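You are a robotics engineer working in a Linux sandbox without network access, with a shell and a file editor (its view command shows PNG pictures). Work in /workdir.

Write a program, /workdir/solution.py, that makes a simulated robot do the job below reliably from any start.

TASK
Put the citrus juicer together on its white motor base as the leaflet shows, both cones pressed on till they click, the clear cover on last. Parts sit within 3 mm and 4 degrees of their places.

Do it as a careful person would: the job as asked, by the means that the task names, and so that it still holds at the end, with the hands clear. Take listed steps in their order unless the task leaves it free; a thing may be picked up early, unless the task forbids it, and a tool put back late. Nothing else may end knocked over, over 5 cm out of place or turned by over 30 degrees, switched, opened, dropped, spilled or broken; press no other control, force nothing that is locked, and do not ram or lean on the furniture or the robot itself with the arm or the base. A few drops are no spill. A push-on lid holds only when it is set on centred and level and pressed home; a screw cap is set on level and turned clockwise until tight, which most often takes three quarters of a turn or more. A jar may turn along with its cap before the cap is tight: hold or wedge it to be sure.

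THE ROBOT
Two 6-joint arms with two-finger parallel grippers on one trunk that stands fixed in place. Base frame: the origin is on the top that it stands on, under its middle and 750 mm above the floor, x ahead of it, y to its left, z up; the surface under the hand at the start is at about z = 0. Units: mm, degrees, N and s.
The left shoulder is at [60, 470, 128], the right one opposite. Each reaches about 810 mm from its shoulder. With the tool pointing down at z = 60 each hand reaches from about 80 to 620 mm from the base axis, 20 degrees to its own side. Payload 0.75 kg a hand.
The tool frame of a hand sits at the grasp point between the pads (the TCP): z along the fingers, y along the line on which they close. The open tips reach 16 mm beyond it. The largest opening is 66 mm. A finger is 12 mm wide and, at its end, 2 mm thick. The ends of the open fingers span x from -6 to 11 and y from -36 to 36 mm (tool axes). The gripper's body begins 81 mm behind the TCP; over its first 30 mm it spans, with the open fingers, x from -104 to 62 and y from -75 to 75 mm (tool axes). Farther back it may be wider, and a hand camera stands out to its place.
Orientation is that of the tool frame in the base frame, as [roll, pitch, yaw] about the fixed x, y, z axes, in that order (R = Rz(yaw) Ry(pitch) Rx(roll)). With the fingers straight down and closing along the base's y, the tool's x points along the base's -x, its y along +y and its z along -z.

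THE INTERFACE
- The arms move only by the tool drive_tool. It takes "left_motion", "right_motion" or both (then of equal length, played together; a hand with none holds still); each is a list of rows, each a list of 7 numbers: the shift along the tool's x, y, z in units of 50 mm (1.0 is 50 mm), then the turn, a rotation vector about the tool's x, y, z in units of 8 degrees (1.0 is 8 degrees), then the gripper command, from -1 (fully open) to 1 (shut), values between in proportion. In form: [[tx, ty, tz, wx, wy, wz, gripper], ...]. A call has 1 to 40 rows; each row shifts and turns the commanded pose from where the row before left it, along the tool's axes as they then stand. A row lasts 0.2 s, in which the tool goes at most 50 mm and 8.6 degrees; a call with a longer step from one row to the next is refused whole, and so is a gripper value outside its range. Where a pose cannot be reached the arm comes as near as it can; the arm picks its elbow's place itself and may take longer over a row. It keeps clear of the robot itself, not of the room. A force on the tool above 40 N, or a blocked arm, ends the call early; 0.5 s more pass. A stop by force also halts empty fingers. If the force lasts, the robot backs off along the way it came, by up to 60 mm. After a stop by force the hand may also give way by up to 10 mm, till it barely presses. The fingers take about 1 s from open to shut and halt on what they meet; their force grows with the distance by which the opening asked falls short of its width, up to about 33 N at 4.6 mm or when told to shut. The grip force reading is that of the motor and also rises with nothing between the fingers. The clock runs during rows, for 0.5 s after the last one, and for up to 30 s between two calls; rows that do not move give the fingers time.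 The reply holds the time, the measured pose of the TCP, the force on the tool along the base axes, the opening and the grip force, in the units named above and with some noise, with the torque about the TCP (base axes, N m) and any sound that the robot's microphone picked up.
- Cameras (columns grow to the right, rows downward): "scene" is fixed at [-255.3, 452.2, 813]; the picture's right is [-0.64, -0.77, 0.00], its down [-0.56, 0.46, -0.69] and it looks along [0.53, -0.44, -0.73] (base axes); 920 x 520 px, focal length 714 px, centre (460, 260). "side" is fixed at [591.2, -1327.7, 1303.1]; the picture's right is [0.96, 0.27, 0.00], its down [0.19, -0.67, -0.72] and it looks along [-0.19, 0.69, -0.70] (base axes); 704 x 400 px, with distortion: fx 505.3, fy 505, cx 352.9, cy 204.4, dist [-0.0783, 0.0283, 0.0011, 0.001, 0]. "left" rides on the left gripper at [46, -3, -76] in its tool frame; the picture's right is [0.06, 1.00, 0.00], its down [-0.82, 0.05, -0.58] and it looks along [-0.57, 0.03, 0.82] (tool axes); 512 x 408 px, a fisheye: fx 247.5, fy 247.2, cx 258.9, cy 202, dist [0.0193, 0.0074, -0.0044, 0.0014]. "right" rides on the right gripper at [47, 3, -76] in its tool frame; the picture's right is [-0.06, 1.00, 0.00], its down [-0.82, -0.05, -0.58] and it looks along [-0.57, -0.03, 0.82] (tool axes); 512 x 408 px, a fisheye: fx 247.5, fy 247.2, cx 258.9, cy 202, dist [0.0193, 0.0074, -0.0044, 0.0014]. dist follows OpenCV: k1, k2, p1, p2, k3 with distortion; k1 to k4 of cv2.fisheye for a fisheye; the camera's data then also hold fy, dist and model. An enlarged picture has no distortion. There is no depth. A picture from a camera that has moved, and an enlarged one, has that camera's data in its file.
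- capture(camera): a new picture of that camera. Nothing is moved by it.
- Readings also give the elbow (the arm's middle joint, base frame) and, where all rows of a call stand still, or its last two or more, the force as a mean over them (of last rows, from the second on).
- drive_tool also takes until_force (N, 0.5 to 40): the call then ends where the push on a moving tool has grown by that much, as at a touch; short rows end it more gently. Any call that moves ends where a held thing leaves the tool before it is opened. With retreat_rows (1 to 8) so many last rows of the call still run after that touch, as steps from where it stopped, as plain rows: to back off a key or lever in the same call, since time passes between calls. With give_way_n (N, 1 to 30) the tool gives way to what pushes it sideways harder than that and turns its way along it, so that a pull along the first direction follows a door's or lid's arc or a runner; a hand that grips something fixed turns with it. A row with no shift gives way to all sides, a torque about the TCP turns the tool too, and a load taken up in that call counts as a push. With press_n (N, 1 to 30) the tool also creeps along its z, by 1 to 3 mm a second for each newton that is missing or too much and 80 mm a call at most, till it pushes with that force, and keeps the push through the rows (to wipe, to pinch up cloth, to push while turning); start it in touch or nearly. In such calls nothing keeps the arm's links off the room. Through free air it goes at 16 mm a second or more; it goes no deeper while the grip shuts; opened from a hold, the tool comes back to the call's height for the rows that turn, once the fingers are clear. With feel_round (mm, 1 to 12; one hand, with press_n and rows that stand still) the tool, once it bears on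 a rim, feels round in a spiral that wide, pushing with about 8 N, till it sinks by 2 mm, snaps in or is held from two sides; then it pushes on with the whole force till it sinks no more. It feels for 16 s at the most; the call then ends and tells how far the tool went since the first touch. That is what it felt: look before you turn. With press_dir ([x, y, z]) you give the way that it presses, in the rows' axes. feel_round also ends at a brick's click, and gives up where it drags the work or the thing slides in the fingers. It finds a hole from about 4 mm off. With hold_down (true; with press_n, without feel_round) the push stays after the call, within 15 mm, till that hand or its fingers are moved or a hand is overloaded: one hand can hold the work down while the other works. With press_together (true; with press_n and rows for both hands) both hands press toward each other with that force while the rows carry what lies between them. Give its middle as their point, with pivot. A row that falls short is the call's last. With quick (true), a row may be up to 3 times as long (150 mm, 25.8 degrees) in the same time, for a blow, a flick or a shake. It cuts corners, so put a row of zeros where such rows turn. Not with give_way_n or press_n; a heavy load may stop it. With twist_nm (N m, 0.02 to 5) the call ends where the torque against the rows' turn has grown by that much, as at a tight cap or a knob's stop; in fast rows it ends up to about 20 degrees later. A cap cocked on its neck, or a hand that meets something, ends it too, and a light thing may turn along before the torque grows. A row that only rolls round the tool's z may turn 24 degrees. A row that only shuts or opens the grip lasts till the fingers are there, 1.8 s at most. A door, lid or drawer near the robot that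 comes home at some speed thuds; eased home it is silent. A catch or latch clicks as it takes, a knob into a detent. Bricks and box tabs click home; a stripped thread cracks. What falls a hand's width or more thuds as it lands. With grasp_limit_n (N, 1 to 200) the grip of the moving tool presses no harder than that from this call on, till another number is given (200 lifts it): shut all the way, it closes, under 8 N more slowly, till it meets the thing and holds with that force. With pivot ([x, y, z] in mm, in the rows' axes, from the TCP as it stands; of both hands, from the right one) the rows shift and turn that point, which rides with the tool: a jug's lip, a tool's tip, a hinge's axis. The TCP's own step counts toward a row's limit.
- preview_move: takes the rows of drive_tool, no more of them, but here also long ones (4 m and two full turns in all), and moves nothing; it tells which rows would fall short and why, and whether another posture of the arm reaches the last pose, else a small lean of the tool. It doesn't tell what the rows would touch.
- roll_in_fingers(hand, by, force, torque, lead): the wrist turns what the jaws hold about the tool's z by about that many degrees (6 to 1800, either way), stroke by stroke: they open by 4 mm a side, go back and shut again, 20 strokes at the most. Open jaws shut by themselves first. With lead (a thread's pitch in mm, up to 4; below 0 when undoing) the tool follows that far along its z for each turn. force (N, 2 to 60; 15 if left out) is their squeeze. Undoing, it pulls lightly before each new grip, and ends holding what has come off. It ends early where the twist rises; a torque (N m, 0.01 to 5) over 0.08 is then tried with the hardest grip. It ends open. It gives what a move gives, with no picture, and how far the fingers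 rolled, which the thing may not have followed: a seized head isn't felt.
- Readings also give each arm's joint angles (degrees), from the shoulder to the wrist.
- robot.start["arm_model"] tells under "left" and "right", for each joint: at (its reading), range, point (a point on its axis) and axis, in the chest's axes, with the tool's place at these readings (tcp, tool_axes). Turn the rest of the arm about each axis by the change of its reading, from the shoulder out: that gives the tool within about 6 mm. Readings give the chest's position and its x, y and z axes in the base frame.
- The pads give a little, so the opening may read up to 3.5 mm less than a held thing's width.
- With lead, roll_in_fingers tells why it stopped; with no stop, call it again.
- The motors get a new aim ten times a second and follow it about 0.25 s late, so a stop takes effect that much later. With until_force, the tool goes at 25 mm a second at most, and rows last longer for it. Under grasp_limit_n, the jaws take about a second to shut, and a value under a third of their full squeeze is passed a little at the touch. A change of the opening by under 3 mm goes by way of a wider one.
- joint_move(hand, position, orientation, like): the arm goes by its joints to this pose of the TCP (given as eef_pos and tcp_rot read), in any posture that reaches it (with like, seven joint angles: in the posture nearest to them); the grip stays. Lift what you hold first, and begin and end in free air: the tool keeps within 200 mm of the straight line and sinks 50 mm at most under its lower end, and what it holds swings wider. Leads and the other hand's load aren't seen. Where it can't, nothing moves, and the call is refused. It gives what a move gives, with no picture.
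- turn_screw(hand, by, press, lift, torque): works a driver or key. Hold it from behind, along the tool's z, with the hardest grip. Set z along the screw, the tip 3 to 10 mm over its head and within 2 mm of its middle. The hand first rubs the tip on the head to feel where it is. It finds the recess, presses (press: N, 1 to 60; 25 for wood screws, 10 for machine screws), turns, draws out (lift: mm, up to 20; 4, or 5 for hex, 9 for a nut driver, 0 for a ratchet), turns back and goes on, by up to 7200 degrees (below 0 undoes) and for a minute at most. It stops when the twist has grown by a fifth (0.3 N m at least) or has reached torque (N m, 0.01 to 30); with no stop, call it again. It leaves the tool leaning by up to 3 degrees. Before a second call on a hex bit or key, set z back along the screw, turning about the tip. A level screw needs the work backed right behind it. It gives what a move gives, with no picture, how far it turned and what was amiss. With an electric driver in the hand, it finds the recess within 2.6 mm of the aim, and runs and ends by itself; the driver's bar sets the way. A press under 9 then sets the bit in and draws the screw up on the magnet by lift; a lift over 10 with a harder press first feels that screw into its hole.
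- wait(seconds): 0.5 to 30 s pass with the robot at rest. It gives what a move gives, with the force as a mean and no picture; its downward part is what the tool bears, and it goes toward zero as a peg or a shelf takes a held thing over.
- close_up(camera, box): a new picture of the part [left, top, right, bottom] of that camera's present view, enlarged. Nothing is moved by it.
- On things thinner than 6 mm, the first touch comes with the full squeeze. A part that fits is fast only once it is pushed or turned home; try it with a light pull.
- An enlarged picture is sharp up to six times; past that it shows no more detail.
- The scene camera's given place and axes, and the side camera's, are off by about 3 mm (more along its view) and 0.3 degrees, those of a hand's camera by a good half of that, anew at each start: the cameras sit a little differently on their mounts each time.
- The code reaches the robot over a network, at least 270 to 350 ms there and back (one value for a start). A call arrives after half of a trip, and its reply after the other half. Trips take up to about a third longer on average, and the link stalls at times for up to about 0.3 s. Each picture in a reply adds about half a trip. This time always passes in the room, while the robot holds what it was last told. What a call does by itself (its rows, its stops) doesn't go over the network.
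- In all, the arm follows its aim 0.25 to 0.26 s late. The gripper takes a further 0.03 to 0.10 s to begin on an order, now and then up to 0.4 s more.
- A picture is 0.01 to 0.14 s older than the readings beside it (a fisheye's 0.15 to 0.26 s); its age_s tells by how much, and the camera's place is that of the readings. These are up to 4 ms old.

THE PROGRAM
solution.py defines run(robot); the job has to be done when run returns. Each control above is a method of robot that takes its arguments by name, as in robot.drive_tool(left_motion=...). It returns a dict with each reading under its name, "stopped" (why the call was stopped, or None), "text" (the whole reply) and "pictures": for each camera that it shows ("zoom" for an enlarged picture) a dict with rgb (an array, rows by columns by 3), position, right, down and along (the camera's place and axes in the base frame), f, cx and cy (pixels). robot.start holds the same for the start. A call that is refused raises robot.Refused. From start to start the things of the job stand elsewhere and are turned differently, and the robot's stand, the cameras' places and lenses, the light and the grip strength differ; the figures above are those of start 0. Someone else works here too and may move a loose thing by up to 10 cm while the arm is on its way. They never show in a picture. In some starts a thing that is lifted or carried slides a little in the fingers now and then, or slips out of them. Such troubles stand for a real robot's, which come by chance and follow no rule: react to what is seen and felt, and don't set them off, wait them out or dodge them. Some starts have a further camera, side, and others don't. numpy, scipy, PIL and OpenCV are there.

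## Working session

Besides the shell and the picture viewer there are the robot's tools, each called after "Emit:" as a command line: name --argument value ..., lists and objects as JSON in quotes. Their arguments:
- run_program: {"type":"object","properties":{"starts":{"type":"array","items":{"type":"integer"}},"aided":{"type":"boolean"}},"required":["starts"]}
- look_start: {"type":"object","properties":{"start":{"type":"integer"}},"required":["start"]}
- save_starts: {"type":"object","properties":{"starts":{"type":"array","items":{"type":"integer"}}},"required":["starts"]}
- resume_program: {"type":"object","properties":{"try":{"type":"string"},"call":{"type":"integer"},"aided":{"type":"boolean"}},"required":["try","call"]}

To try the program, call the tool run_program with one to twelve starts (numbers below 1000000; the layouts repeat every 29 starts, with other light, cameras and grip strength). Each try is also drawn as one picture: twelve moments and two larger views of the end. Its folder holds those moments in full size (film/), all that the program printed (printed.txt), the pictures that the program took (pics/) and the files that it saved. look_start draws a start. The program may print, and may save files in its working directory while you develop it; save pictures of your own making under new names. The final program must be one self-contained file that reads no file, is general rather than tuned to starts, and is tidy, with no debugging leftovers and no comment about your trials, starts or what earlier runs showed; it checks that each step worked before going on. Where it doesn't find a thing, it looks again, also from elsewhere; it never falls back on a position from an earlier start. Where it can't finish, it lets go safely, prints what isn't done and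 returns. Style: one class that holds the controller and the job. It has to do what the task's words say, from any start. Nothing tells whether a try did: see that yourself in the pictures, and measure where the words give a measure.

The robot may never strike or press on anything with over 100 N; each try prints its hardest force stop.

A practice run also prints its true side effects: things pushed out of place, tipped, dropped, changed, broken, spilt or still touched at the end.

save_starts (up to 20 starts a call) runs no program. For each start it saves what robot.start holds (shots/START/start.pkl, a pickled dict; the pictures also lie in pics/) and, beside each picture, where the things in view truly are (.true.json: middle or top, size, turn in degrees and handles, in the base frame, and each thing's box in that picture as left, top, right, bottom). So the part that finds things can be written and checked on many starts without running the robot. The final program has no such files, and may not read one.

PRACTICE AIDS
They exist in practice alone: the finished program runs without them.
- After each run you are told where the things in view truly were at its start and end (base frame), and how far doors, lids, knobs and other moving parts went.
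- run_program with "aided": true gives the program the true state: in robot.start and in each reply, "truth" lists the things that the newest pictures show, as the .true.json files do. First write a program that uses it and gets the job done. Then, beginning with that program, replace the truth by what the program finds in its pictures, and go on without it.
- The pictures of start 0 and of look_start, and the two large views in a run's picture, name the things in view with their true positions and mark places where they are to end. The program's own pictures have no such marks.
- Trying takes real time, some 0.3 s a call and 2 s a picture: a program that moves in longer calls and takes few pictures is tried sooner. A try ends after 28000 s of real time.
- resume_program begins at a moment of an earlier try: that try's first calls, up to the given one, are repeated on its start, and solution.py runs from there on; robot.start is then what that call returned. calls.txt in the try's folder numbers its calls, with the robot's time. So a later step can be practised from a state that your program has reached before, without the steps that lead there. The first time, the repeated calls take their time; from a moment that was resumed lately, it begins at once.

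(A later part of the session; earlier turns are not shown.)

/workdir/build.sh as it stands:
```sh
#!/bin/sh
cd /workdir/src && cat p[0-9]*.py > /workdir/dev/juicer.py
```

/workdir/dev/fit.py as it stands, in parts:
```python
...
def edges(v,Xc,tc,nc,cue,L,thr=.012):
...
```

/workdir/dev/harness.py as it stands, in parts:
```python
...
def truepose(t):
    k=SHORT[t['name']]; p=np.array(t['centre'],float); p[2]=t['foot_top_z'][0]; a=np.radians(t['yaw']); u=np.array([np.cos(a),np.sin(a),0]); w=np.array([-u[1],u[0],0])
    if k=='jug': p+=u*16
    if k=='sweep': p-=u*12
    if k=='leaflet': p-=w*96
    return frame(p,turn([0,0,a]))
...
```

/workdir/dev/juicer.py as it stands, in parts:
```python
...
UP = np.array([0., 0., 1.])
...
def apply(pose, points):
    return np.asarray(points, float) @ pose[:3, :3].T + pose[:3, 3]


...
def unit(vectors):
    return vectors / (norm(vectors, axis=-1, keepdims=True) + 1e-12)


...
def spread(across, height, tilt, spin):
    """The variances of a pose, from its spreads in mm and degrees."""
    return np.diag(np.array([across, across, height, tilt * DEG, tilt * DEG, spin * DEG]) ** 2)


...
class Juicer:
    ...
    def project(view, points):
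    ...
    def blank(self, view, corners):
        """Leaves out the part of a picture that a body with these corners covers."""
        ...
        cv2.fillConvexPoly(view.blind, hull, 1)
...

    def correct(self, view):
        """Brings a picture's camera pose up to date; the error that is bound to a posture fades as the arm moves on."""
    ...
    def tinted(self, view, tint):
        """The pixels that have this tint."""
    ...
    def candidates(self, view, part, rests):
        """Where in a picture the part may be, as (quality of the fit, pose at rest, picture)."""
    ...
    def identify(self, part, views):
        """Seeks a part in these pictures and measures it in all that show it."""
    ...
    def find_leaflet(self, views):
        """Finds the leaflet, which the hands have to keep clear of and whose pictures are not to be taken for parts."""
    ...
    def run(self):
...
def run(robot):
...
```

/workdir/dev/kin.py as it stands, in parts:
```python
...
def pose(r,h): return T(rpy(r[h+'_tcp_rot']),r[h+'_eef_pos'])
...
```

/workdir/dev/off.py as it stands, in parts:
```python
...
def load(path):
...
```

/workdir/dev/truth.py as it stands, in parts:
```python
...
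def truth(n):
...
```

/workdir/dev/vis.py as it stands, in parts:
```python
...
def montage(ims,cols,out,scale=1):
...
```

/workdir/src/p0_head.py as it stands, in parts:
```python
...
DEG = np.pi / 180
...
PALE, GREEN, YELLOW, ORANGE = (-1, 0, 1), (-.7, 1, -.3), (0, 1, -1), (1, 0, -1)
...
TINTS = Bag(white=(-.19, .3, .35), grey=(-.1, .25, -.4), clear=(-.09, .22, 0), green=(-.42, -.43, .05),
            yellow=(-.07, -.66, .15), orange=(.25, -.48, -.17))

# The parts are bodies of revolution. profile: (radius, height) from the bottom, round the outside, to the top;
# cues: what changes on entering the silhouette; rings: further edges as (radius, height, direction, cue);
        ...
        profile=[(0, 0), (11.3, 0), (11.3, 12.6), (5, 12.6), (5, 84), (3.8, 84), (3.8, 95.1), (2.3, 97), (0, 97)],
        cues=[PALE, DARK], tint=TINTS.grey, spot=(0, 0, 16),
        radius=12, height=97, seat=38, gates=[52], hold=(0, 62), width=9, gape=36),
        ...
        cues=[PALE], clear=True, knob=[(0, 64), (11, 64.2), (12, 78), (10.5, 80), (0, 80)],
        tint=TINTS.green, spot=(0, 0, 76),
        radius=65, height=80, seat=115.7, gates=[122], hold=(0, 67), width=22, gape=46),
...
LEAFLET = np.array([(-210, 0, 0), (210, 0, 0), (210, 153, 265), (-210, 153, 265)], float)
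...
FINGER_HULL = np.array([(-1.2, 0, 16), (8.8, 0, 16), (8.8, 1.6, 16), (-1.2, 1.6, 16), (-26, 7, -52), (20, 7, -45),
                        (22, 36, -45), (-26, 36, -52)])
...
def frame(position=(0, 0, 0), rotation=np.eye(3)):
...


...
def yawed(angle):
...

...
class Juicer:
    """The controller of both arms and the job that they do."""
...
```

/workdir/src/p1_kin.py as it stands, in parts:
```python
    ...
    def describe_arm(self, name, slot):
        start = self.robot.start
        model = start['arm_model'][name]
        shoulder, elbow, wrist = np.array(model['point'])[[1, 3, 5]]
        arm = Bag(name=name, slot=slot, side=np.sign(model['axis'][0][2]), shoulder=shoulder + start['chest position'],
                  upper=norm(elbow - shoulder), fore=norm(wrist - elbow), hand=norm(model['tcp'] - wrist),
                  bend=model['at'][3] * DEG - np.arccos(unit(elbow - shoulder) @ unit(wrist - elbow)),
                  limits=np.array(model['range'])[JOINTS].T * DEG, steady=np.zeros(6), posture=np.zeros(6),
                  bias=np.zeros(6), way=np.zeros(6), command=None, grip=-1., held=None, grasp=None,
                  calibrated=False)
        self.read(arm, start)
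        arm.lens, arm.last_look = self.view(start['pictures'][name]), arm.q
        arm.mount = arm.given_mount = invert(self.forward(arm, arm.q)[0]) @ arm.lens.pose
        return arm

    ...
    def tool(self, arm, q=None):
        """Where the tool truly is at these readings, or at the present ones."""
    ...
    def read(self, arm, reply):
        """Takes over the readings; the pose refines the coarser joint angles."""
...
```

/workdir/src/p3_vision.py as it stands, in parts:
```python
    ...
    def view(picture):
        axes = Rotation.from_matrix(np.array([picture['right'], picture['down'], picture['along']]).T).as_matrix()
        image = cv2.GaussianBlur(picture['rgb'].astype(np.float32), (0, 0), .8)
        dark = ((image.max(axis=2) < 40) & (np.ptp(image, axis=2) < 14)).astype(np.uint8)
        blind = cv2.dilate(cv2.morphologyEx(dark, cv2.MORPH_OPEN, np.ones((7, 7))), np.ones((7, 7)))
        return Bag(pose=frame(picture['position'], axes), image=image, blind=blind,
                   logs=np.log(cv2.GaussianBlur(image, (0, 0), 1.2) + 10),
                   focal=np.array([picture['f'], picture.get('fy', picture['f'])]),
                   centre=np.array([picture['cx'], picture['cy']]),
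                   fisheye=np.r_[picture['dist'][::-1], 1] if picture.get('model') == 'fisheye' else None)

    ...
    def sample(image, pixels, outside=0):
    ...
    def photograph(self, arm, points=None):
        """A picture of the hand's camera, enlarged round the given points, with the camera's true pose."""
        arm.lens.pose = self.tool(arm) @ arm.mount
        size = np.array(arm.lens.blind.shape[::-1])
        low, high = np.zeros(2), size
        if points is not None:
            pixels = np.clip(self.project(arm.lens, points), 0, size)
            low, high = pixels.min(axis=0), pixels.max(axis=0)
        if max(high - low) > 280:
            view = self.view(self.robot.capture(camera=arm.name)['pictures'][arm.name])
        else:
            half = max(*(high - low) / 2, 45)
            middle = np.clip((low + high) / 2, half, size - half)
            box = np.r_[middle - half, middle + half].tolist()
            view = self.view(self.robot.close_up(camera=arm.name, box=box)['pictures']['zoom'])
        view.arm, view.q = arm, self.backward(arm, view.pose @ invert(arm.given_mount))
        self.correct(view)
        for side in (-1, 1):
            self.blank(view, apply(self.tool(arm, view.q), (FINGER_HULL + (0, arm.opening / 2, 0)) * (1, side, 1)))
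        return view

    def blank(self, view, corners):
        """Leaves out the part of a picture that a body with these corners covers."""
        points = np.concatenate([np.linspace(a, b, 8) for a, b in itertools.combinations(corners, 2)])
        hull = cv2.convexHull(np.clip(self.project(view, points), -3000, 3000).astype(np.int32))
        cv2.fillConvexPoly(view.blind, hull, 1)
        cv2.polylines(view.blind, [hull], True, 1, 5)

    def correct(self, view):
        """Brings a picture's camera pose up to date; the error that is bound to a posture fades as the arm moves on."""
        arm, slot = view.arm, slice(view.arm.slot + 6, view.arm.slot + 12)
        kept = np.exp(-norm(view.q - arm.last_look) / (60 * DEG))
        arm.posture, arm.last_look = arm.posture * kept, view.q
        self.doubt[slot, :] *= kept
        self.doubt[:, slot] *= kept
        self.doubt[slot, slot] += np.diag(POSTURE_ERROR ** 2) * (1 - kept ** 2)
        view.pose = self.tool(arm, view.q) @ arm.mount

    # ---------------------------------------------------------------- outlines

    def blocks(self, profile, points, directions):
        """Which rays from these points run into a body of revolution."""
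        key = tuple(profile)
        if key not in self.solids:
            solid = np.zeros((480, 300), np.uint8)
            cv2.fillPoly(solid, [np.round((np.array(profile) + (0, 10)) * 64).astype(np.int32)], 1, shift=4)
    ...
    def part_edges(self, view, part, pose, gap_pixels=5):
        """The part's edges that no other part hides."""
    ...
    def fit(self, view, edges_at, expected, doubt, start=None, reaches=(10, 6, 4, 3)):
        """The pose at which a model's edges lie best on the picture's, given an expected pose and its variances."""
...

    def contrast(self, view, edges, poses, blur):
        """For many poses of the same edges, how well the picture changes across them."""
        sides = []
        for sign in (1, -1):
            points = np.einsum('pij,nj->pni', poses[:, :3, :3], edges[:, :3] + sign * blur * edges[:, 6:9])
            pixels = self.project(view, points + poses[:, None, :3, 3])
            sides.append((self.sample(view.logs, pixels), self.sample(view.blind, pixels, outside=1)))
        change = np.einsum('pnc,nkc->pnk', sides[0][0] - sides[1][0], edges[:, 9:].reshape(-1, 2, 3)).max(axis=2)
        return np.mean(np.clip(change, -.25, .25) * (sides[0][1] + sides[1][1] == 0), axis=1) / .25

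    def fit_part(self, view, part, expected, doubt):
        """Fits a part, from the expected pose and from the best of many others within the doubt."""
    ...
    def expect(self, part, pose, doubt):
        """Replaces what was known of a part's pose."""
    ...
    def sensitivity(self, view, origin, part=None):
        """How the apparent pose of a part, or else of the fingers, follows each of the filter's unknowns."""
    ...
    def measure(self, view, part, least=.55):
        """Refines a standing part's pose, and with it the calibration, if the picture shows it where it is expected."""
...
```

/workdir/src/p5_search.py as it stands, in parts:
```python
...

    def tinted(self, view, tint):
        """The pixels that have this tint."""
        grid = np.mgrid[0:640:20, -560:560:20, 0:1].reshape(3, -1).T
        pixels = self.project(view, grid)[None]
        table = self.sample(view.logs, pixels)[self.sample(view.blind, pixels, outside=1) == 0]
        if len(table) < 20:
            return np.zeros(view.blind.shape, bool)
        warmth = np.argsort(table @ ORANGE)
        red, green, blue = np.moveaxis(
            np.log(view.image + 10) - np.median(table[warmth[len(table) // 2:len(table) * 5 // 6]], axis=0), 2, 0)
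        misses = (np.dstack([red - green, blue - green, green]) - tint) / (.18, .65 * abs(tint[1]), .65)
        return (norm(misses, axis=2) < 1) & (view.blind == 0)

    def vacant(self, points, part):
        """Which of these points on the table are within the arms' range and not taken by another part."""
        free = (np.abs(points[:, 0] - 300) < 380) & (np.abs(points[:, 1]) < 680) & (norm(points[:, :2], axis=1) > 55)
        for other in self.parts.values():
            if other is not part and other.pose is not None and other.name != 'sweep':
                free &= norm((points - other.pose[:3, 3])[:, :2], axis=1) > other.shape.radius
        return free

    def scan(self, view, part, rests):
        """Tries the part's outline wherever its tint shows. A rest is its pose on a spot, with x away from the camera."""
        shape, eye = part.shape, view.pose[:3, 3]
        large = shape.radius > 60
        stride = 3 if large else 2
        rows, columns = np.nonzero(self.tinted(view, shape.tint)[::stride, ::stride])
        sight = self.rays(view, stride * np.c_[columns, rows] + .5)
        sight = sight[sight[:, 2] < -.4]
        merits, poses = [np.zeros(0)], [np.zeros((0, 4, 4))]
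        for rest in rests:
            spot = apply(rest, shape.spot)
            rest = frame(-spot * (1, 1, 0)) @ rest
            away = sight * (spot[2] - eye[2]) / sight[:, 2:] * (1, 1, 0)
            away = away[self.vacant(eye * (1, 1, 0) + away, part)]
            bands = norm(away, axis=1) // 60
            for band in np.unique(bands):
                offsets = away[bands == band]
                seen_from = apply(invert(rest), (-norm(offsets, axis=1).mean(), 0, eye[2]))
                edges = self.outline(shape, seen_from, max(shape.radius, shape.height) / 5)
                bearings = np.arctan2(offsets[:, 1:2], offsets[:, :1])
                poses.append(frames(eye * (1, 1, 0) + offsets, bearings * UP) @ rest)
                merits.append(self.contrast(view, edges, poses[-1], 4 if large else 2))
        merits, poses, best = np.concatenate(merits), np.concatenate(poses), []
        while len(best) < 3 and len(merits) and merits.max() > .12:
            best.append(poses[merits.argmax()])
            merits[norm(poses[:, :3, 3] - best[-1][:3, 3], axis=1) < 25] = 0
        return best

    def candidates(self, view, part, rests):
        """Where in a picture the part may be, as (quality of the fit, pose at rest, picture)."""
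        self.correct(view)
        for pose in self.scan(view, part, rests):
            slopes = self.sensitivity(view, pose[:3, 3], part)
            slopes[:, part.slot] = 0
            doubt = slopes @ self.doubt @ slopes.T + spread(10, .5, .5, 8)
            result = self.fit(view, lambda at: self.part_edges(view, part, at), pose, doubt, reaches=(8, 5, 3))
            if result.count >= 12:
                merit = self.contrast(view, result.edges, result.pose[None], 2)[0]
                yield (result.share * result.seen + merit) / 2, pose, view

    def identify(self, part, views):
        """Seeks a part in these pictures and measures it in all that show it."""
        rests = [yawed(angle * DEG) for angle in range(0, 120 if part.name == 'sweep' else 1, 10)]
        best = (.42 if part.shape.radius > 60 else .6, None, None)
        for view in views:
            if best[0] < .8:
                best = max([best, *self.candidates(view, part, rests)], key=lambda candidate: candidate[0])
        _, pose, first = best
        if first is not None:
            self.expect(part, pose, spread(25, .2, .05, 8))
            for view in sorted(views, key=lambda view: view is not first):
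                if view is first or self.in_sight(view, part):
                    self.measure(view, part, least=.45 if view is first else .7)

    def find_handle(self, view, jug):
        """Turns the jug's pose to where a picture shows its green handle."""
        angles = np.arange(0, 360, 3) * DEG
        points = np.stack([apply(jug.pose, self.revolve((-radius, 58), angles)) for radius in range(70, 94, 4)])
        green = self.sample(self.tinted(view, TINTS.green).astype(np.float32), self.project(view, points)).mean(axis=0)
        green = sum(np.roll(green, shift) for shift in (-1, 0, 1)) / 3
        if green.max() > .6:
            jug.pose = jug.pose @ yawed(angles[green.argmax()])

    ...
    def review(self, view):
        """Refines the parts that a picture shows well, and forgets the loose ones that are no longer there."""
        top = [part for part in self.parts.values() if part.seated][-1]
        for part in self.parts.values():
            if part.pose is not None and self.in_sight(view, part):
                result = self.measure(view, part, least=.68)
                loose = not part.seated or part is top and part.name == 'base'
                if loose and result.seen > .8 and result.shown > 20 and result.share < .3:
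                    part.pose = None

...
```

View /workdir/pics/m.png

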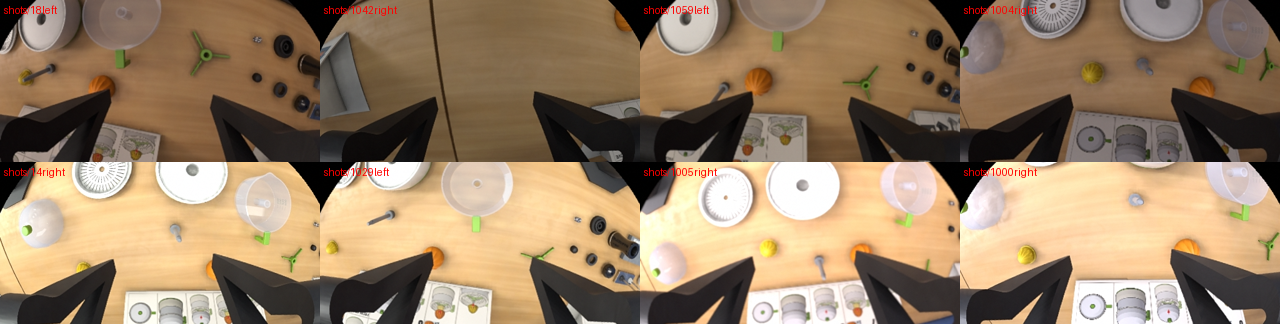

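```bash
cd /workdir; cat >> dev/off.py <<'E'
def revive(s,f):
    v=pickle.load(open(f,'rb'))['view']
    v.image=cv2.GaussianBlur(v.rgb.astype(np.float32),(0,0),.8); v.logs=np.log(cv2.GaussianBlur(v.image,(0,0),1.2)+10); v.arm=s.arms[v.arm=='right']; s.correct(v); return v
def first_survey(run):
    fs=[f for f in sorted(glob.glob(run+'/v*.pkl'))[:8] if pickle.load(open(f,'rb'))['view'].fisheye is not None][:6]
    s=load(fs[-1]); s.overlay=lambda *a:None; s.verbose=0
    return s,[revive(s,f) for f in fs]
RUNS=[r for r in sorted(glob.glob('/workdir/runs/0*')) if int(os.path.basename(r)[:3])>=18 and len(glob.glob(r+'/v*.pkl'))>=8]
E
cat > /tmp/t.py <<'E'
import sys,glob; sys.path.insert(0,'/workdir/dev')
from off import *
s,views=first_survey('runs/020_start40')
for n in ('cover','jug','strainer','base'): s.identify(s.parts[n],views)
for v in views: s.correct(v)
s.find_leaflet(views); print(s.leaflet[:3,3],truepose(s.robot.truth['leaflet'])[:3,3])
for v in views: s.blank(v,apply(s.leaflet,LEAFLET))
for n in ('large cone','small cone'): s.identify(s.parts[n],views)
p=s.parts['spindle']
for v in views:
    print(v.n,[(round(q,2),pose[:2,3].round()) for q,pose,_ in s.candidates(v,p,[np.eye(4)])])
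from vis import montage
ims=[]
for v in views[1:3]+views[4:]:
    im=v.rgb.copy(); im[v.blind>0]//=2; im[s.tinted(v,TINTS.grey)]=(255,0,255)
    c=s.project(v,truepose(s.robot.truth['spindle'])[:3,3]).astype(int); c=np.clip(c,50,[460,350])
    ims.append(Image.fromarray(im[c[1]-50:c[1]+50,c[0]-50:c[0]+50]).resize((300,300),0))
montage(ims,4,'pics/m.png')
E
python3 /tmp/t.py
```

```text
[0 0s] identify cover (array([ 468.7, -405.1,   -0. ]), 'err [ 4.7 -0.1 -0. ] tilt 0.0/0')
[0 0s] identify jug (array([133.8, 190.4,  -0. ]), 'err [-0.3  4.4 -0. ] tilt 0.0/0')
[0 0s] identify strainer (array([ 223.3, -217.4,   -0. ]), 'err [ 1.3  0.6 -0. ] tilt 0.0/0')
[0 0s] identify base (array([260.7,   5.7,   0. ]), 'err [0.7 0.7 0. ] tilt 0.0/0')
[490. -68.  -0.] [487.  -66.7   0. ]
[0 0s] identify large cone (array([333.7, 186.1,  -0. ]), 'err [ 0.7  1.1 -0. ] tilt 0.0/0')
[0 0s] identify small cone (array([ 394.5, -149. ,   -0. ]), 'err [ 1.5 -0.  -0. ] tilt 0.0/0')
7 [(np.float64(0.52), array([ 256., -153.])), (np.float64(0.44), array([ 182., -155.])), (np.float64(0.45), array([253., -88.]))]
9 [(np.float64(0.7), array([272., 518.])), (np.float64(0.51), array([365., 531.])), (np.float64(0.6), array([378., 635.]))]
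11 [(np.float64(0.62), array([346., 447.])), (np.float64(0.57), array([368., 534.])), (np.float64(0.56), array([469., 586.]))]
15 [(np.float64(0.61), array([ 132., -679.])), (np.float64(0.49), array([ 118., -492.])), (np.float64(0.48), array([ 139., -640.]))]
17 [(np.float64(0.49), array([ 272., -641.])), (np.float64(0.48), array([ 272., -672.])), (np.float64(0.64), array([200., -26.]))]
19 [(np.float64(0.52), array([434.,  46.])), (np.float64(0.41), array([ 464., -341.])), (np.float64(0.37), array([ 402., -414.]))]
```

View /workdir/pics/m.png

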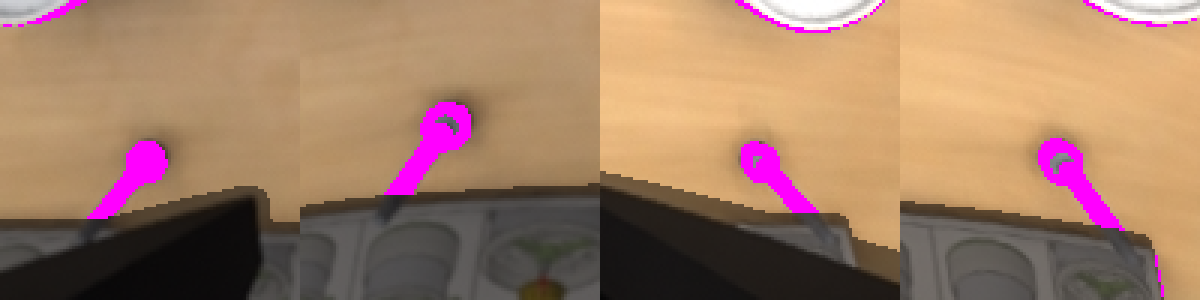

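```bash
cd /workdir; cat > dev/ed.py <<'E'
def sub(path,old,new):
    p='/workdir/src/'+path; s=open(p).read(); assert s.count(old)==1,(path,old,s.count(old)); open(p,'w').write(s.replace(old,new))
def method(path,name,new):
    """replaces a method (with its decorator)"""
    import re
    p='/workdir/src/'+path; s=open(p).read()
    m=re.search(r'(    @staticmethod\n)?    def %s\(.*?(?=\n    @staticmethod\n|\n    def |\n    # ----|\Z)'%name,s,re.S); assert m,name
    open(p,'w').write(s[:m.start()]+new.strip('\n')+'\n'+s[m.end():])
E
python3 - <<'E'
import sys; sys.path.insert(0,'/workdir/dev')
from ed import *
method('p3_vision.py','contrast','''
    def contrast(self, view, edges, poses, blur, tint=None):
        """For many poses of the same edges, how well the picture changes across them, and to the tint if one is given."""
        inside, outside = (self.project(view, poses[:, None, :3, 3] + np.einsum(
            'pij,nj->pni', poses[:, :3, :3], edges[:, :3] + side * edges[:, 6:9])) for side in (blur, -blur))
        change = self.sample(view.logs, inside) - self.sample(view.logs, outside)
        change = np.clip(4 * np.einsum('pnc,nkc->pnk', change, edges[:, 9:].reshape(-1, 2, 3)).max(axis=2), -1, 1)
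        if tint:
            mask = self.tinted(view, tint)
            change = np.minimum(change, self.sample(mask, inside) - self.sample(mask, outside) / 2)
        seen = self.sample(view.blind, inside, outside=1) + self.sample(view.blind, outside, outside=1) == 0
        return np.sum(change * seen, axis=1) / np.maximum(seen.sum(axis=1), .7 * len(edges))
''')
sub('p3_vision.py','''        return Bag(pose=frame(picture['position'], axes), image=image, blind=blind,
''','''        return Bag(pose=frame(picture['position'], axes), image=image, blind=blind, masks={},
''')
sub('p3_vision.py','''            self.blank(view, apply(self.tool(arm, view.q), (FINGER_HULL + (0, arm.opening / 2, 0)) * (1, side, 1)))
        return view
''','''            self.blank(view, apply(self.tool(arm, view.q), (FINGER_HULL + (0, arm.opening / 2, 0)) * (1, side, 1)))
        self.find_table_colour(view)
        return view

    def find_table_colour(self, view):
        """Notes the logarithm of the table's colour as the camera sees it; a clipped channel follows the one below."""
        pixels = self.project(view, np.mgrid[0:640:20, -560:560:20, 0:1].reshape(3, -1).T)[None]
        table = self.sample(view.logs, pixels)[self.sample(view.blind, pixels, outside=1) == 0]
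        if view.fisheye is not None and len(table) > 100:
            warmth = np.argsort(table @ ORANGE)
            view.arm.table = colour = np.median(table[warmth[len(table) // 2:len(table) * 5 // 6]], axis=0)
            for channel, more in ((1, .33), (0, .22)):
                if colour[channel] > CLIPPED:
                    colour[channel] = max(colour[channel], colour[channel + 1] + more)
        view.table = view.arm.table

    @staticmethod
    def tinted(view, tint):
        """Ones where a picture has this tint, or may have it under a clipped channel."""
        if tint not in view.masks:
            logs = np.log(view.image + 10)
            misses = logs - view.table - (tint[0], 0, tint[1]) - tint[2]
            red, green, blue = np.moveaxis(np.where(logs > CLIPPED, np.maximum(misses, misses[..., 2:]), misses), 2, 0)
            misses = np.dstack([red - green, blue - green, green]) / (.18, .65 * abs(tint[1]), .65)
            view.masks[tint] = (norm(misses, axis=2) < 1).astype(np.float32)
        return view.masks[tint]
''')
sub('p0_head.py','''orange=(.25, -.48, -.17))
''','''orange=(.25, -.48, -.17))
CLIPPED = np.log(258)
''')
sub('p1_kin.py',"calibrated=False)","calibrated=False, table=np.log([202., 162, 116]))")
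s=open('/workdir/src/p5_search.py').read()
a=s.index('    def tinted'); b=s.index('    def vacant'); s=s[:a]+s[b:]
open('/workdir/src/p5_search.py','w').write(s)
sub('p5_search.py',"np.nonzero(self.tinted(view, shape.tint)[::stride, ::stride])","np.nonzero((self.tinted(view, shape.tint) > view.blind)[::stride, ::stride])")
sub('p5_search.py',"self.contrast(view, edges, poses[-1], 4 if large else 2))","self.likeness(view, shape, edges, poses[-1]))")
sub('p5_search.py',"self.sample(self.tinted(view, TINTS.green).astype(np.float32), self.project(view, points)).mean(axis=0)","self.sample(self.tinted(view, TINTS.green), self.project(view, points)).mean(axis=0)")
sub('p5_search.py','''    def scan(self''','''    def likeness(self, view, shape, edges, poses):
        """Like contrast; the small parts have to show their tint as well."""
        if shape.radius > 60:
            return self.contrast(view, edges, poses, 4)
        return self.contrast(view, edges, poses, 2, shape.tint)

    def scan(self''')
sub('p5_search.py',"self.contrast(view, result.edges, result.pose[None], 2)[0]","self.likeness(view, part.shape, result.edges, result.pose[None])[0]")
E
./build.sh
python3 - <<'E'
s=open('/workdir/dev/off.py').read()
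s=s.replace("v.arm=s.arms[v.arm=='right']; s.correct(v); return v","v.arm=s.arms[v.arm=='right']; s.correct(v); v.masks={}; v.arm.table=getattr(v.arm,'table',np.log([202.,162,116])); s.find_table_colour(v); return v")
open('/workdir/dev/off.py','w').write(s)
E
cat > dev/t_cand.py <<'E'
import sys,glob; sys.path.insert(0,'/workdir/dev')
from off import *
from multiprocessing import Pool
def one(run):
    s,views=first_survey(run); s.note=lambda *a:None; out=[]
    for names in (('cover','jug','strainer','base'),('large cone','small cone','spindle','sweep')):
        for n in names:
            p=s.parts[n]; t=truepose(s.robot.truth[n]) if n in s.robot.truth else None
            rests=[yawed(a*DEG) for a in range(0,120 if n=='sweep' else 1,10)]
            c=[(q,norm((pose-t)[:2,3])) for v in views for q,pose,_ in s.candidates(v,p,rests)] if t is not None else []
            s.identify(p,views)
            e=-1 if p.pose is None or t is None else norm((p.pose-t)[:2,3])
            out.append('%s %.2f/%.2f%s'%(n[:5],max([q for q,d in c if d<40]+[0]),max([q for q,d in c if d>=40]+[0]),'' if 0<=e<15 else ' !!%d'%e))
        for v in views: s.correct(v)
        if s.leaflet is None: s.find_leaflet(views)
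        for v in views if s.leaflet is not None else (): s.blank(v,apply(s.leaflet,LEAFLET))
    return run[-11:]+' '+' '.join(out)+('' if s.leaflet is not None else ' NO LEAFLET')
with Pool(2) as P:
    for r in P.imap(one,RUNS): print(r,flush=True)
E
export OMP_NUM_THREADS=1; time python3 dev/t_cand.py
```

```text
018_start30 cover 1.00/0.34 jug 0.54/0.29 !!31 strai 0.68/0.39 base 0.56/0.42 large 0.93/0.00 small 0.94/0.00 spind 0.96/0.47 sweep 0.72/0.27
018_start31 cover 0.99/0.33 jug 0.58/0.30 strai 0.77/0.32 base 0.66/0.29 large 0.99/0.00 small 0.81/0.00 spind 0.88/0.46 sweep 0.64/0.26
018_start32 cover 0.99/0.28 !!24 jug 0.65/0.25 strai 0.74/0.34 base 0.61/0.26 large 0.96/0.00 small 0.88/0.00 spind 0.98/0.57 sweep 0.79/0.25
018_start33 cover 0.90/0.33 jug 0.52/0.23 !!18 strai 0.72/0.33 base 0.65/0.24 large 0.90/0.00 small 0.70/0.00 spind 0.94/0.50 sweep 0.68/0.30
018_start35 cover 0.98/0.38 !!19 jug 0.65/0.31 strai 0.67/0.38 base 0.55/0.27 large 0.96/0.00 small 0.70/0.00 spind 0.96/0.43 sweep 0.58/0.24 !!-1
018_start36 cover 0.71/0.50 jug 0.60/0.25 strai 0.63/0.38 base 0.60/0.26 large 0.99/0.00 small 0.70/0.00 spind 0.94/0.50 sweep 0.63/0.22
018_start38 cover 1.00/0.33 jug 0.57/0.35 strai 0.73/0.38 base 0.58/0.25 large 0.96/0.00 small 0.81/0.00 spind 0.95/0.46 sweep 0.74/0.35
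018_start39 cover 1.00/0.33 jug 0.60/0.28 strai 0.73/0.34 base 0.65/0.27 large 0.99/0.00 small 0.78/0.00 spind 0.95/0.59 sweep 0.71/0.36
018_start42 cover 0.99/0.29 !!15 jug 0.64/0.32 strai 0.74/0.37 base 0.63/0.27 large 0.89/0.00 small 0.74/0.00 spind 0.97/0.53 sweep 0.55/0.29 !!-1
018_start54 cover 0.93/0.34 !!16 jug 0.63/0.30 !!18 strai 0.67/0.39 !!15 base 0.62/0.23 large 0.96/0.00 small 0.66/0.00 spind 0.96/0.59 sweep 0.68/0.27
019_start43 cover 0.92/0.35 jug 0.56/0.28 strai 0.70/0.35 base 0.68/0.27 large 1.00/0.00 small 0.70/0.00 spind 0.94/0.54 sweep 0.79/0.22
019_start44 cover 0.98/0.60 jug 0.51/0.27 strai 0.66/0.35 base 0.52/0.26 large 0.95/0.00 small 0.63/0.00 spind 0.86/0.45 sweep 0.69/0.30
020_start40 cover 1.00/0.31 jug 0.64/0.28 strai 0.72/0.37 base 0.64/0.24 large 0.99/0.00 small 0.90/0.00 spind 0.66/0.46 sweep 0.69/0.35
020_start41 cover 0.85/0.60 jug 0.65/0.27 strai 0.76/0.38 base 0.54/0.28 large 0.91/0.00 small 0.84/0.00 spind 0.91/0.47 sweep 0.54/0.28 !!-1
020_start45 cover 0.93/0.32 jug 0.56/0.32 strai 0.66/0.35 base 0.57/0.29 large 0.98/0.27 small 0.77/0.00 spind 0.94/0.42 sweep 0.72/0.29
020_start46 cover 0.99/0.37 jug 0.56/0.33 strai 0.73/0.40 base 0.61/0.23 large 0.81/0.00 small 0.66/0.00 spind 0.93/0.40 sweep 0.74/0.22 !!-1
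020_start47 cover 0.76/0.40 jug 0.50/0.25 strai 0.46/0.37 base 0.50/0.23 large 0.86/0.34 small 0.63/0.00 spind 0.79/0.42 sweep 0.53/0.21 !!-1
020_start48 cover 0.99/0.32 jug 0.61/0.23 strai 0.64/0.33 base 0.59/0.27 large 0.97/0.00 small 0.73/0.00 spind 0.96/0.45 sweep 0.70/0.24
020_start49 cover 0.90/0.40 jug 0.58/0.36 strai 0.70/0.41 base 0.55/0.29 large 0.90/0.00 small 0.77/0.00 spind 0.96/0.47 sweep 0.55/0.29 !!-1
020_start50 cover 0.83/0.36 jug 0.59/0.24 strai 0.66/0.39 base 0.54/0.25 large 0.97/0.00 small 0.86/0.00 spind 0.94/0.72 sweep 0.71/0.24
real	8m17.603s
user	15m17.873s
sys	0m14.304s
```

```bash
cd /workdir; cat > /tmp/t.py <<'E'
import sys,glob; sys.path.insert(0,'/workdir/dev')
from off import *
import cProfile,pstats
s,views=first_survey('runs/020_start40')
def f():
    for names in (('cover','jug','strainer','base'),('large cone','small cone','spindle','sweep')):
        for n in names:
            t=time.time(); s.identify(s.parts[n],views); print(time.time()-t)
        if s.leaflet is None: s.find_leaflet(views)
        for v in views if s.leaflet is not None else (): s.blank(v,apply(s.leaflet,LEAFLET))
cProfile.run('f()','/tmp/p'); pstats.Stats('/tmp/p').sort_stats('tottime').print_stats(8)
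E
python3 /tmp/t.py | cut -c1-150 | grep -v identify
```

```text
2.0003821849823
4.746990442276001
5.178666591644287
4.466122627258301
0.7052688598632812
2.0203680992126465
3.2519123554229736
5.755620002746582
Mon Dec 21 19:12:44 2026    /tmp/p

         6901958 function calls (6901894 primitive calls) in 31.642 seconds

   Ordered by: internal time
   List reduced from 305 to 8 due to restriction <8>

   ncalls  tottime  percall  cumtime  percall filename:lineno(function)
     2169    7.584    0.003    7.584    0.003 {built-in method numpy._core._multiarray_umath.c_einsum}
     5657    1.887    0.000    3.282    0.001 /workdir/dev/juicer.py:491(blocks)
   112529    1.810    0.000    1.810    0.000 {method 'reduce' of 'numpy.ufunc' objects}
     2690    0.954    0.000    2.607    0.001 /workdir/dev/juicer.py:401(project)
```

```bash
cd /workdir; python3 - <<'E'
import sys; sys.path.insert(0,'/workdir/dev')
from ed import *
method('p3_vision.py','contrast','''
    def contrast(self, view, edges, poses, blur, tint=None):
        """For many poses of the same edges, how well the picture changes across them, and to the tint if one is given."""
        turned = poses[:, :3, :3].transpose(0, 2, 1)
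        inside, outside = (self.project(view, (edges[:, :3] + side * edges[:, 6:9]) @ turned + poses[:, None, :3, 3])
                           for side in (blur * (.6 if tint else 1), -blur))
        change = np.swapaxes(self.sample(view.logs, inside) - self.sample(view.logs, outside), 0, 1)
        change = np.clip(4 * np.maximum(change @ edges[:, 9:12, None], change @ edges[:, 12:, None])[..., 0].T, -1, 1)
        if tint:
            mask = self.tinted(view, tint)
            change = np.minimum(change, self.sample(mask, inside) - self.sample(mask, outside) / 2)
        seen = self.sample(view.blind, inside, outside=1) + self.sample(view.blind, outside, outside=1) == 0
        return np.sum(change * seen, axis=1) / np.maximum(seen.sum(axis=1), .7 * len(edges))
''')
sub('p5_search.py',"self.contrast(view, edges, poses, 2, shape.tint)","self.contrast(view, edges, poses, 2.5, shape.tint)")
method('p5_search.py','candidates','''
    def appraise(self, view, part, pose, widely=False):
        """How well a picture shows the part at or near this pose, and what share of it is in view."""
        self.correct(view)
        slopes = self.sensitivity(view, pose[:3, 3], part)
        slopes[:, part.slot] = 0
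        doubt = slopes @ self.doubt @ slopes.T + spread(10, .5, .5, 8)
        if widely:
            result = self.fit_part(view, part, pose, doubt)
        else:
            result = self.fit(view, lambda at: self.part_edges(view, part, at), pose, doubt, reaches=(8, 5, 3))
        if result.count < 12:
            return 0, result.seen * (result.shown > 20)
        return (result.share + self.likeness(view, part.shape, result.edges, result.pose[None])[0]) / 2, result.seen

    def candidates(self, part, views, rests):
        """The places at which the pictures best agree on the part, as (agreement, pose, picture)."""
        found = []
        for view in views:
            self.correct(view)
            for pose in self.scan(view, part, rests):
                quality, seen = self.appraise(view, part, pose)
                found.append((quality * min(seen / .8, 1), pose, view))
        tried = []
        for quality, pose, first in sorted(found, key=lambda candidate: -candidate[0]):
            if quality > .38 and len(tried) < 4 and all(norm((pose - other)[:3, 3]) > 45 for other in tried):
                tried.append(pose)
                others = [self.appraise(view, part, pose, widely=True) for view in views
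                          if view is not first and self.in_sight(view, part, pose)]
                qualities, seen = np.array([(quality, 1), (.3, .6)] + others).T
                yield np.average(qualities, weights=seen ** 3), pose, first
''')
method('p5_search.py','in_sight','''
    def in_sight(self, view, part, pose):
        middle = apply(pose, [UP * part.shape.height / 2])
        return (self.sample(view.blind, self.project(view, middle)[None], outside=1)[0, 0] == 0
                and unit(middle[0] - view.pose[:3, 3]) @ view.pose[:3, 2] > .5)
''')
sub('p5_search.py',"if part.pose is not None and self.in_sight(view, part):","if part.pose is not None and self.in_sight(view, part, part.pose):")
method('p5_search.py','identify','''
    def identify(self, part, views):
        """Seeks a part in these pictures and measures it in all that show it."""
        rests = [yawed(angle * DEG) for angle in range(0, 120 if part.name == 'sweep' else 1, 10)]
        _, pose, first = max([(.4 if part.shape.radius > 60 else .48, None, None),
                              *self.candidates(part, views, rests)], key=lambda candidate: candidate[0])
        if first is not None:
            self.expect(part, pose, spread(25, .2, .05, 8))
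            for view in sorted(views, key=lambda view: view is not first):
                if view is first or self.in_sight(view, part, part.pose):
                    self.measure(view, part, least=.45 if view is first else .7)
''')
E
./build.sh
cat > dev/t_cand.py <<'E'
import os; os.environ['OMP_NUM_THREADS']=os.environ['OPENBLAS_NUM_THREADS']='1'
import sys,glob; sys.path.insert(0,'/workdir/dev')
from off import *
from multiprocessing import Pool
cv2.setNumThreads(1)
def one(run):
    s,views=first_survey(run); s.note=lambda *a:None; out=[]; orig=s.candidates
    def spy(*a):
        s.c=list(orig(*a)); return s.c
    s.candidates=spy
    for names in (('cover','jug','strainer','base'),('large cone','small cone','spindle','sweep')):
        for n in names:
            p=s.parts[n]; t=truepose(s.robot.truth[n])
            s.identify(p,views)
            c=[(q,norm((pose-t)[:2,3])) for q,pose,_ in s.c]
            e=-1 if p.pose is None else norm((p.pose-t)[:2,3])
            out.append('%s %2d/%2d%s'%(n[:2],100*max([q for q,d in c if d<50]+[0]),100*max([q for q,d in c if d>=50]+[0]),'' if 0<=e<35 else ' !!%d'%e))
        for v in views: s.correct(v)
        if s.leaflet is None: s.find_leaflet(views)
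        for v in views if s.leaflet is not None else (): s.blank(v,apply(s.leaflet,LEAFLET))
    return run[-11:]+' '+' '.join(out)+('' if s.leaflet is not None else ' NO LEAFLET')
with Pool(2) as P:
    for r in P.imap(one,[r for r in RUNS if len(sys.argv)<2 or any(a in r for a in sys.argv[1:])]): print(r,flush=True)
E
time python3 dev/t_cand.py
```

```text
018_start30 co 87/ 0 ju 48/ 0 st 61/31 ba 59/ 0 la 71/ 0 sm 69/ 0 sp 78/44 sw 59/ 0
018_start31 co 87/ 0 ju 53/ 0 st 67/ 0 ba 62/ 0 la 82/ 0 sm 63/ 0 sp 82/39 sw 60/ 0
018_start32 co 87/ 0 ju 47/ 0 st 66/ 0 ba 63/ 0 la 82/ 0 sm 68/ 0 sp 83/45 sw 66/ 0
018_start33 co 87/ 0 ju 46/ 0 st 69/ 0 ba 63/ 0 la 76/ 0 sm 60/ 0 sp 77/46 sw 64/ 0
018_start35 co 86/36 ju 57/ 0 st 60/24 ba 56/ 0 la 80/ 0 sm 61/ 0 sp 81/37 sw 61/ 0
018_start36 co 62/ 0 ju 57/ 0 st 58/28 ba 60/ 0 la 83/ 0 sm 58/ 0 sp 80/43 sw 60/ 0
018_start38 co 87/ 0 ju 50/ 0 st 67/33 ba 60/ 0 la 70/ 0 sm 73/ 0 sp 84/46 sw 70/ 0
018_start39 co 93/ 0 ju 56/ 0 st 70/ 0 ba 61/ 0 la 82/ 0 sm 64/ 0 sp 82/41 sw 63/ 0
018_start42 co 87/ 0 ju 57/ 0 st 67/29 ba 61/ 0 la 79/ 0 sm 61/ 0 sp 76/49 sw 63/ 0
018_start54 co 86/ 0 ju 53/ 0 st 63/15 ba 57/ 0 la 86/ 0 sm 58/ 0 sp 83/46 sw 66/ 0
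019_start43 co 86/ 0 ju 55/ 0 st 64/ 0 ba 60/ 0 la 85/ 0 sm 60/ 0 sp 77/43 sw 65/ 0
019_start44 co 85/ 0 ju 43/ 0 st 60/ 0 ba 51/ 0 la 79/ 0 sm 56/ 0 sp 80/39 sw 62/ 0
020_start40 co 90/ 0 ju 58/ 0 st 68/ 0 ba 61/ 0 la 82/ 0 sm 71/ 0 sp 66/39 sw 63/ 0
020_start41 co 76/ 0 ju 55/ 0 st 68/26 ba 57/ 0 la 83/ 0 sm 75/ 0 sp 80/47 sw 49/ 0
020_start45 co 83/ 0 ju 53/ 0 st 59/ 0 ba 55/ 0 la 90/ 0 sm 58/ 0 sp 81/42 sw 66/ 0
020_start46 co 88/ 0 ju 53/ 0 st 66/23 ba 58/ 0 la 63/ 0 sm 58/ 0 sp 79/43 sw 52/ 0
020_start47 co 68/38 ju 48/ 0 st 44/26 ba 42/ 0 la 73/ 0 sm 51/ 0 sp 67/40 sw 65/ 0
020_start48 co 89/ 0 ju 54/ 0 st 61/ 0 ba 53/ 0 la 82/ 0 sm 62/ 0 sp 81/44 sw 61/ 0
020_start49 co 80/38 ju 57/26 st 68/31 ba 60/ 0 la 81/ 0 sm 68/ 0 sp 84/42 sw 51/ 0
020_start50 co 76/ 0 ju 58/ 0 st 59/29 ba 54/ 0 la 76/ 0 sm 65/ 0 sp 87/55 sw 67/ 0
real	4m39.164s
user	8m41.461s
sys	0m14.650s
```

```bash
cd /workdir; for p in spindle jug strainer cover; do echo $p; for r in runs/019_start4[34] runs/020_*; do echo -n "${r: -2} "; grep -h "release $p" $r/log.txt | tail -1 | sed 's/.*release [a-z]*//' | tr '\n' ' '; grep -h "DONE $p" $r/log.txt | sed 's/.*DONE [a-z]*//'; done; done; for r in runs/019_start4[34] runs/020_*; do echo -n "${r: -2} "; grep -h -E "  gate" $r/log.txt | awk '{printf "%s:%s ",$4,$6}'; echo -n " presses "; grep -c "  press" $r/log.txt; done
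```

```text
spindle
43  [-0.4  3.1  0.9]  est [ 0.8  0.8 37.9] true [ 1.  0. 38.] 0
44  [0.8 1.2 0.7]  est [ 0.9  1.8 38. ] true [-1.  0. 38.] 0
40  [-2.3  1.2  1.9]  est [-0.1 -0.3 37.9] true [ 0.  0. 38.] 0
41  [0.9 1.9 1.1]  est [ 0.2  1.9 38.1] true [ 0.  0. 38.] 0
45  [ 0.4 -1.   1.6]  est [-0.1 -0.5 37.9] true [ 0.  0. 38.] 0
46  [0.8 1.5 0.3]  est [ 0.6  2.  37.8] true [ 0.  1. 38.] 0
47  [0.3 3.  0. ]  est [ 0.5  2.4 37.3] true [ 0.  0. 38.] 0
48  [0.3 2.  1. ]  est [ 0.5  1.7 38.1] true [ 0.  0. 38.] 0
49  [0.4 0.9 1.1]  est [ 0.6  0.3 38.1] true [ 1. -1. 38.] 0
50  [-1.   1.8  0.9]  est [-0.6  1.1 38. ] true [-1.  0. 38.] 0
jug
43  [-0.7 -0.7  1.9]  est [-0.3 -1.3 52.5] true [-0.5 -0.9 52. ] 0
44  [0.4 0.3 0.9]  est [ 0.2 -1.  52.1] true [ 0.2 -1.5 52. ] 0
40  [-0.2 -0.7  1.2]  est [-0.4 -0.6 52.3] true [-0.2  0.2 52. ] 0
41  [ 0.5 -0.   1.3]  est [-0.6  0.5 52.1] true [-0.5  0.9 52. ] 0
45  [-0.  -0.1  1.2]  est [-0.2  0.9 52.2] true [-0.6  0.4 52. ] 0
46  [-0.1 -0.6  1.6]  est [-0.9 -0.4 52.3] true [-1.  -0.4 52. ] 0
47  [ 0.5 -1.1  0.8]  est [ 0.6 -0.2 51.7] true [ 0.5  0.1 52. ] 0
48  [-0.2 -0.3  1.2]  est [ 0.6  0.4 52.3] true [ 0.   0.8 52. ] 0
49  [ 0.3 -0.5  0.5]  est [ 0.6 -1.  52. ] true [ 0.7 -0.7 52. ] 0
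50  [ 0.5 -0.9  0.7]  est [ 0.5 -1.  52. ] true [ 0.3 -0.8 52. ] 0
strainer
43  [0.  0.3 0.4]  est [  0.3  -0.6 100. ] true [  1.  -1. 100.] 0
44  [-0.5 -0.2  0.5]  est [ -0.9  -0.7 100.1] true [  0.  -1. 100.] 0
40  [-0.4 -0.5  0.9]  est [ -1.1  -1.4 100.1] true [ -1.  -2. 100.] 0
41  [0.2 0.4 0.9]  est [  0.    1.4 100.2] true [  1.   1. 100.] 0
45  [0.7 0.1 0.9]  est [  0.3   0.6 100.6] true [  1.   0. 100.] 0
46  [-0.1  0.5  1. ]  est [ -1.6   0.9 100.4] true [ -2.   1. 100.] 0
47  [0.  0.6 0.9]  est [ 0.6 -0.2 99.9] true [  1.  -2. 100.] 0
48  [0.1 0.2 0.5]  est [  0.8   1.  100. ] true [  1.   1. 100.] 0
49  [-0.2  0.2  0.9]  est [  0.2  -0.3 100.4] true [  1.  -1. 100.] 0
50  [-0.6  0.1  1.1]  est [ -1.4   0.3 100.2] true [ -2.   0. 100.] 0
cover
43  [ 0.8 -0.2  0.1]  est [  1.6  -1.6 115.5] true [  2.  -2. 116.] 0
44  [0.4 0.1 0.4]  est [  0.3  -0.8 115.4] true [  1.  -1. 116.] 0
40  [-0.2 -0.2  0.9]  est [ -1.   -1.2 115.2] true [ -1.  -2. 116.] 0
41  [-0.6  0.1  0. ]  est [ -0.7   2.  115.4] true [ -1.   1. 116.] 0
45  [0.2 0.  0.4]  est [ -0.3   0.6 115.6] true [ -1.   0. 116.] 0
46  [-0.3  0.2  1.2]  est [ -1.9   0.7 116.2] true [ -3.   0. 116.] 0
47  [-0.6  0.5  0.3]  est [  0.3  -0.  115.3] true [  0.  -2. 116.] 0
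48 49  [ 0.2 -0.6  1.2]  est [  0.2  -1.1 115.7] true [  0.  -2. 116.] 0
50  [0.7 0.4 0.3]  est [ -1.    0.7 115.5] true [ -1.   0. 116.] 0
43 52:7 135:6 122:6 58:5 135:4 122:3 112:6 135:6 122:4 135:6 138:13 122:12  presses 0
44 52:6 135:12 122:6 58:6 135:5 122:5 112:7 135:8 122:4 135:7 138:13 122:6  presses 2
40 52:7 135:7 122:11 58:12 135:14 122:9 112:6 135:4 122:11 135:5 138:11 122:4  presses 0
41 52:6 135:6 122:8 58:6 135:14 122:3 112:4 135:5 122:4 135:4 138:4 122:15  presses 0
45 52:18 135:6 122:5 58:5 135:8 122:3 112:5 135:14 122:11 135:8 138:5 122:4  presses 1
46 52:11 135:4 122:9 58:5 135:5 122:3 112:8 135:5 122:6 135:5 138:5 122:8  presses 0
47 52:33 135:8 122:5 58:5 135:7 122:7 112:4 135:7 122:5 135:5 138:6 122:4  presses 1
48 52:9 135:8 122:9 58:12 135:4 122:4 112:8 135:9 122:5 135:5 138:7  presses 5
49 52:5 135:7 122:7 58:8 135:8 122:3 112:3 135:9 122:7 135:5 138:5 122:4  presses 0
50 52:12 135:3 122:8 58:5 135:6 122:5 112:4 135:7 122:9 135:6 138:6 122:13  presses 1
```

```bash
cd /workdir; python3 - <<'E'
import sys; sys.path.insert(0,'/workdir/dev')
from ed import *
sub('p5_search.py',"max([(.4 if part.shape.radius > 60 else .48, None, None),\n                              *self.candidates(part, views, rests)], key=lambda candidate: candidate[0])","max([(getattr(part.shape, 'sure', .37), None, None), *self.candidates(part, views, rests)],\n                             key=lambda candidate: candidate[0])")
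sub('p0_head.py',"tint=TINTS.grey, spot=(0, 0, 16),","tint=TINTS.grey, spot=(0, 0, 16), sure=.57,")
sub('p0_head.py',"tint=TINTS.green, spot=(0, 0, 76),","tint=TINTS.green, spot=(0, 0, 76), sure=.48,")
E
./build.sh; cat > /tmp/t.py <<'E'
import sys,glob; sys.path.insert(0,'/workdir/dev')
from off import *
from vis import montage
from PIL import ImageDraw
ims=[]
for n in (0,1,3,5,6,7,1000,1001,1002,1004,1005,1006,1010,1011,1015,1016):
    d='shots/%d'%n; st=pickle.load(open(d+'/start.pkl','rb')); v=Juicer.view(st['pictures']['scene'])
    t=[x for x in json.load(open(d+'/pics/000_scene.true.json'))['things'] if x['name']=='juicer motor base']
    if not t: continue
    b=t[0]['box']; c=((b[0]+b[2])//2,(b[1]+b[3])//2)
    im=Image.fromarray(st['pictures']['scene']['rgb'][c[1]-55:c[1]+55,c[0]-55:c[0]+55]).resize((220,220),Image.BICUBIC); ImageDraw.Draw(im).text((4,4),'%d yaw %d'%(n,t[0]['yaw']),fill=(255,0,0)); ims.append(im)
montage(ims[:12],6,'pics/m.png')
E
python3 /tmp/t.py
```

```text
(no output)
```

View /workdir/pics/m.png

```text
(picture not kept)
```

```bash
cd /workdir; python3 - <<'E'
import sys; sys.path.insert(0,'/workdir/dev')
from vis import montage
from PIL import Image
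ims=[Image.open('runs/003_start27/z_leaf%s.png'%k).convert('RGB') for k in 'ABCD']
print([i.size for i in ims])
ims=[i.resize((560,int(i.height*560/i.width))) for i in ims]
montage(ims,2,'pics/r.png')
E
```

```text
[(920, 520), (920, 520), (920, 520), (920, 520)]
```

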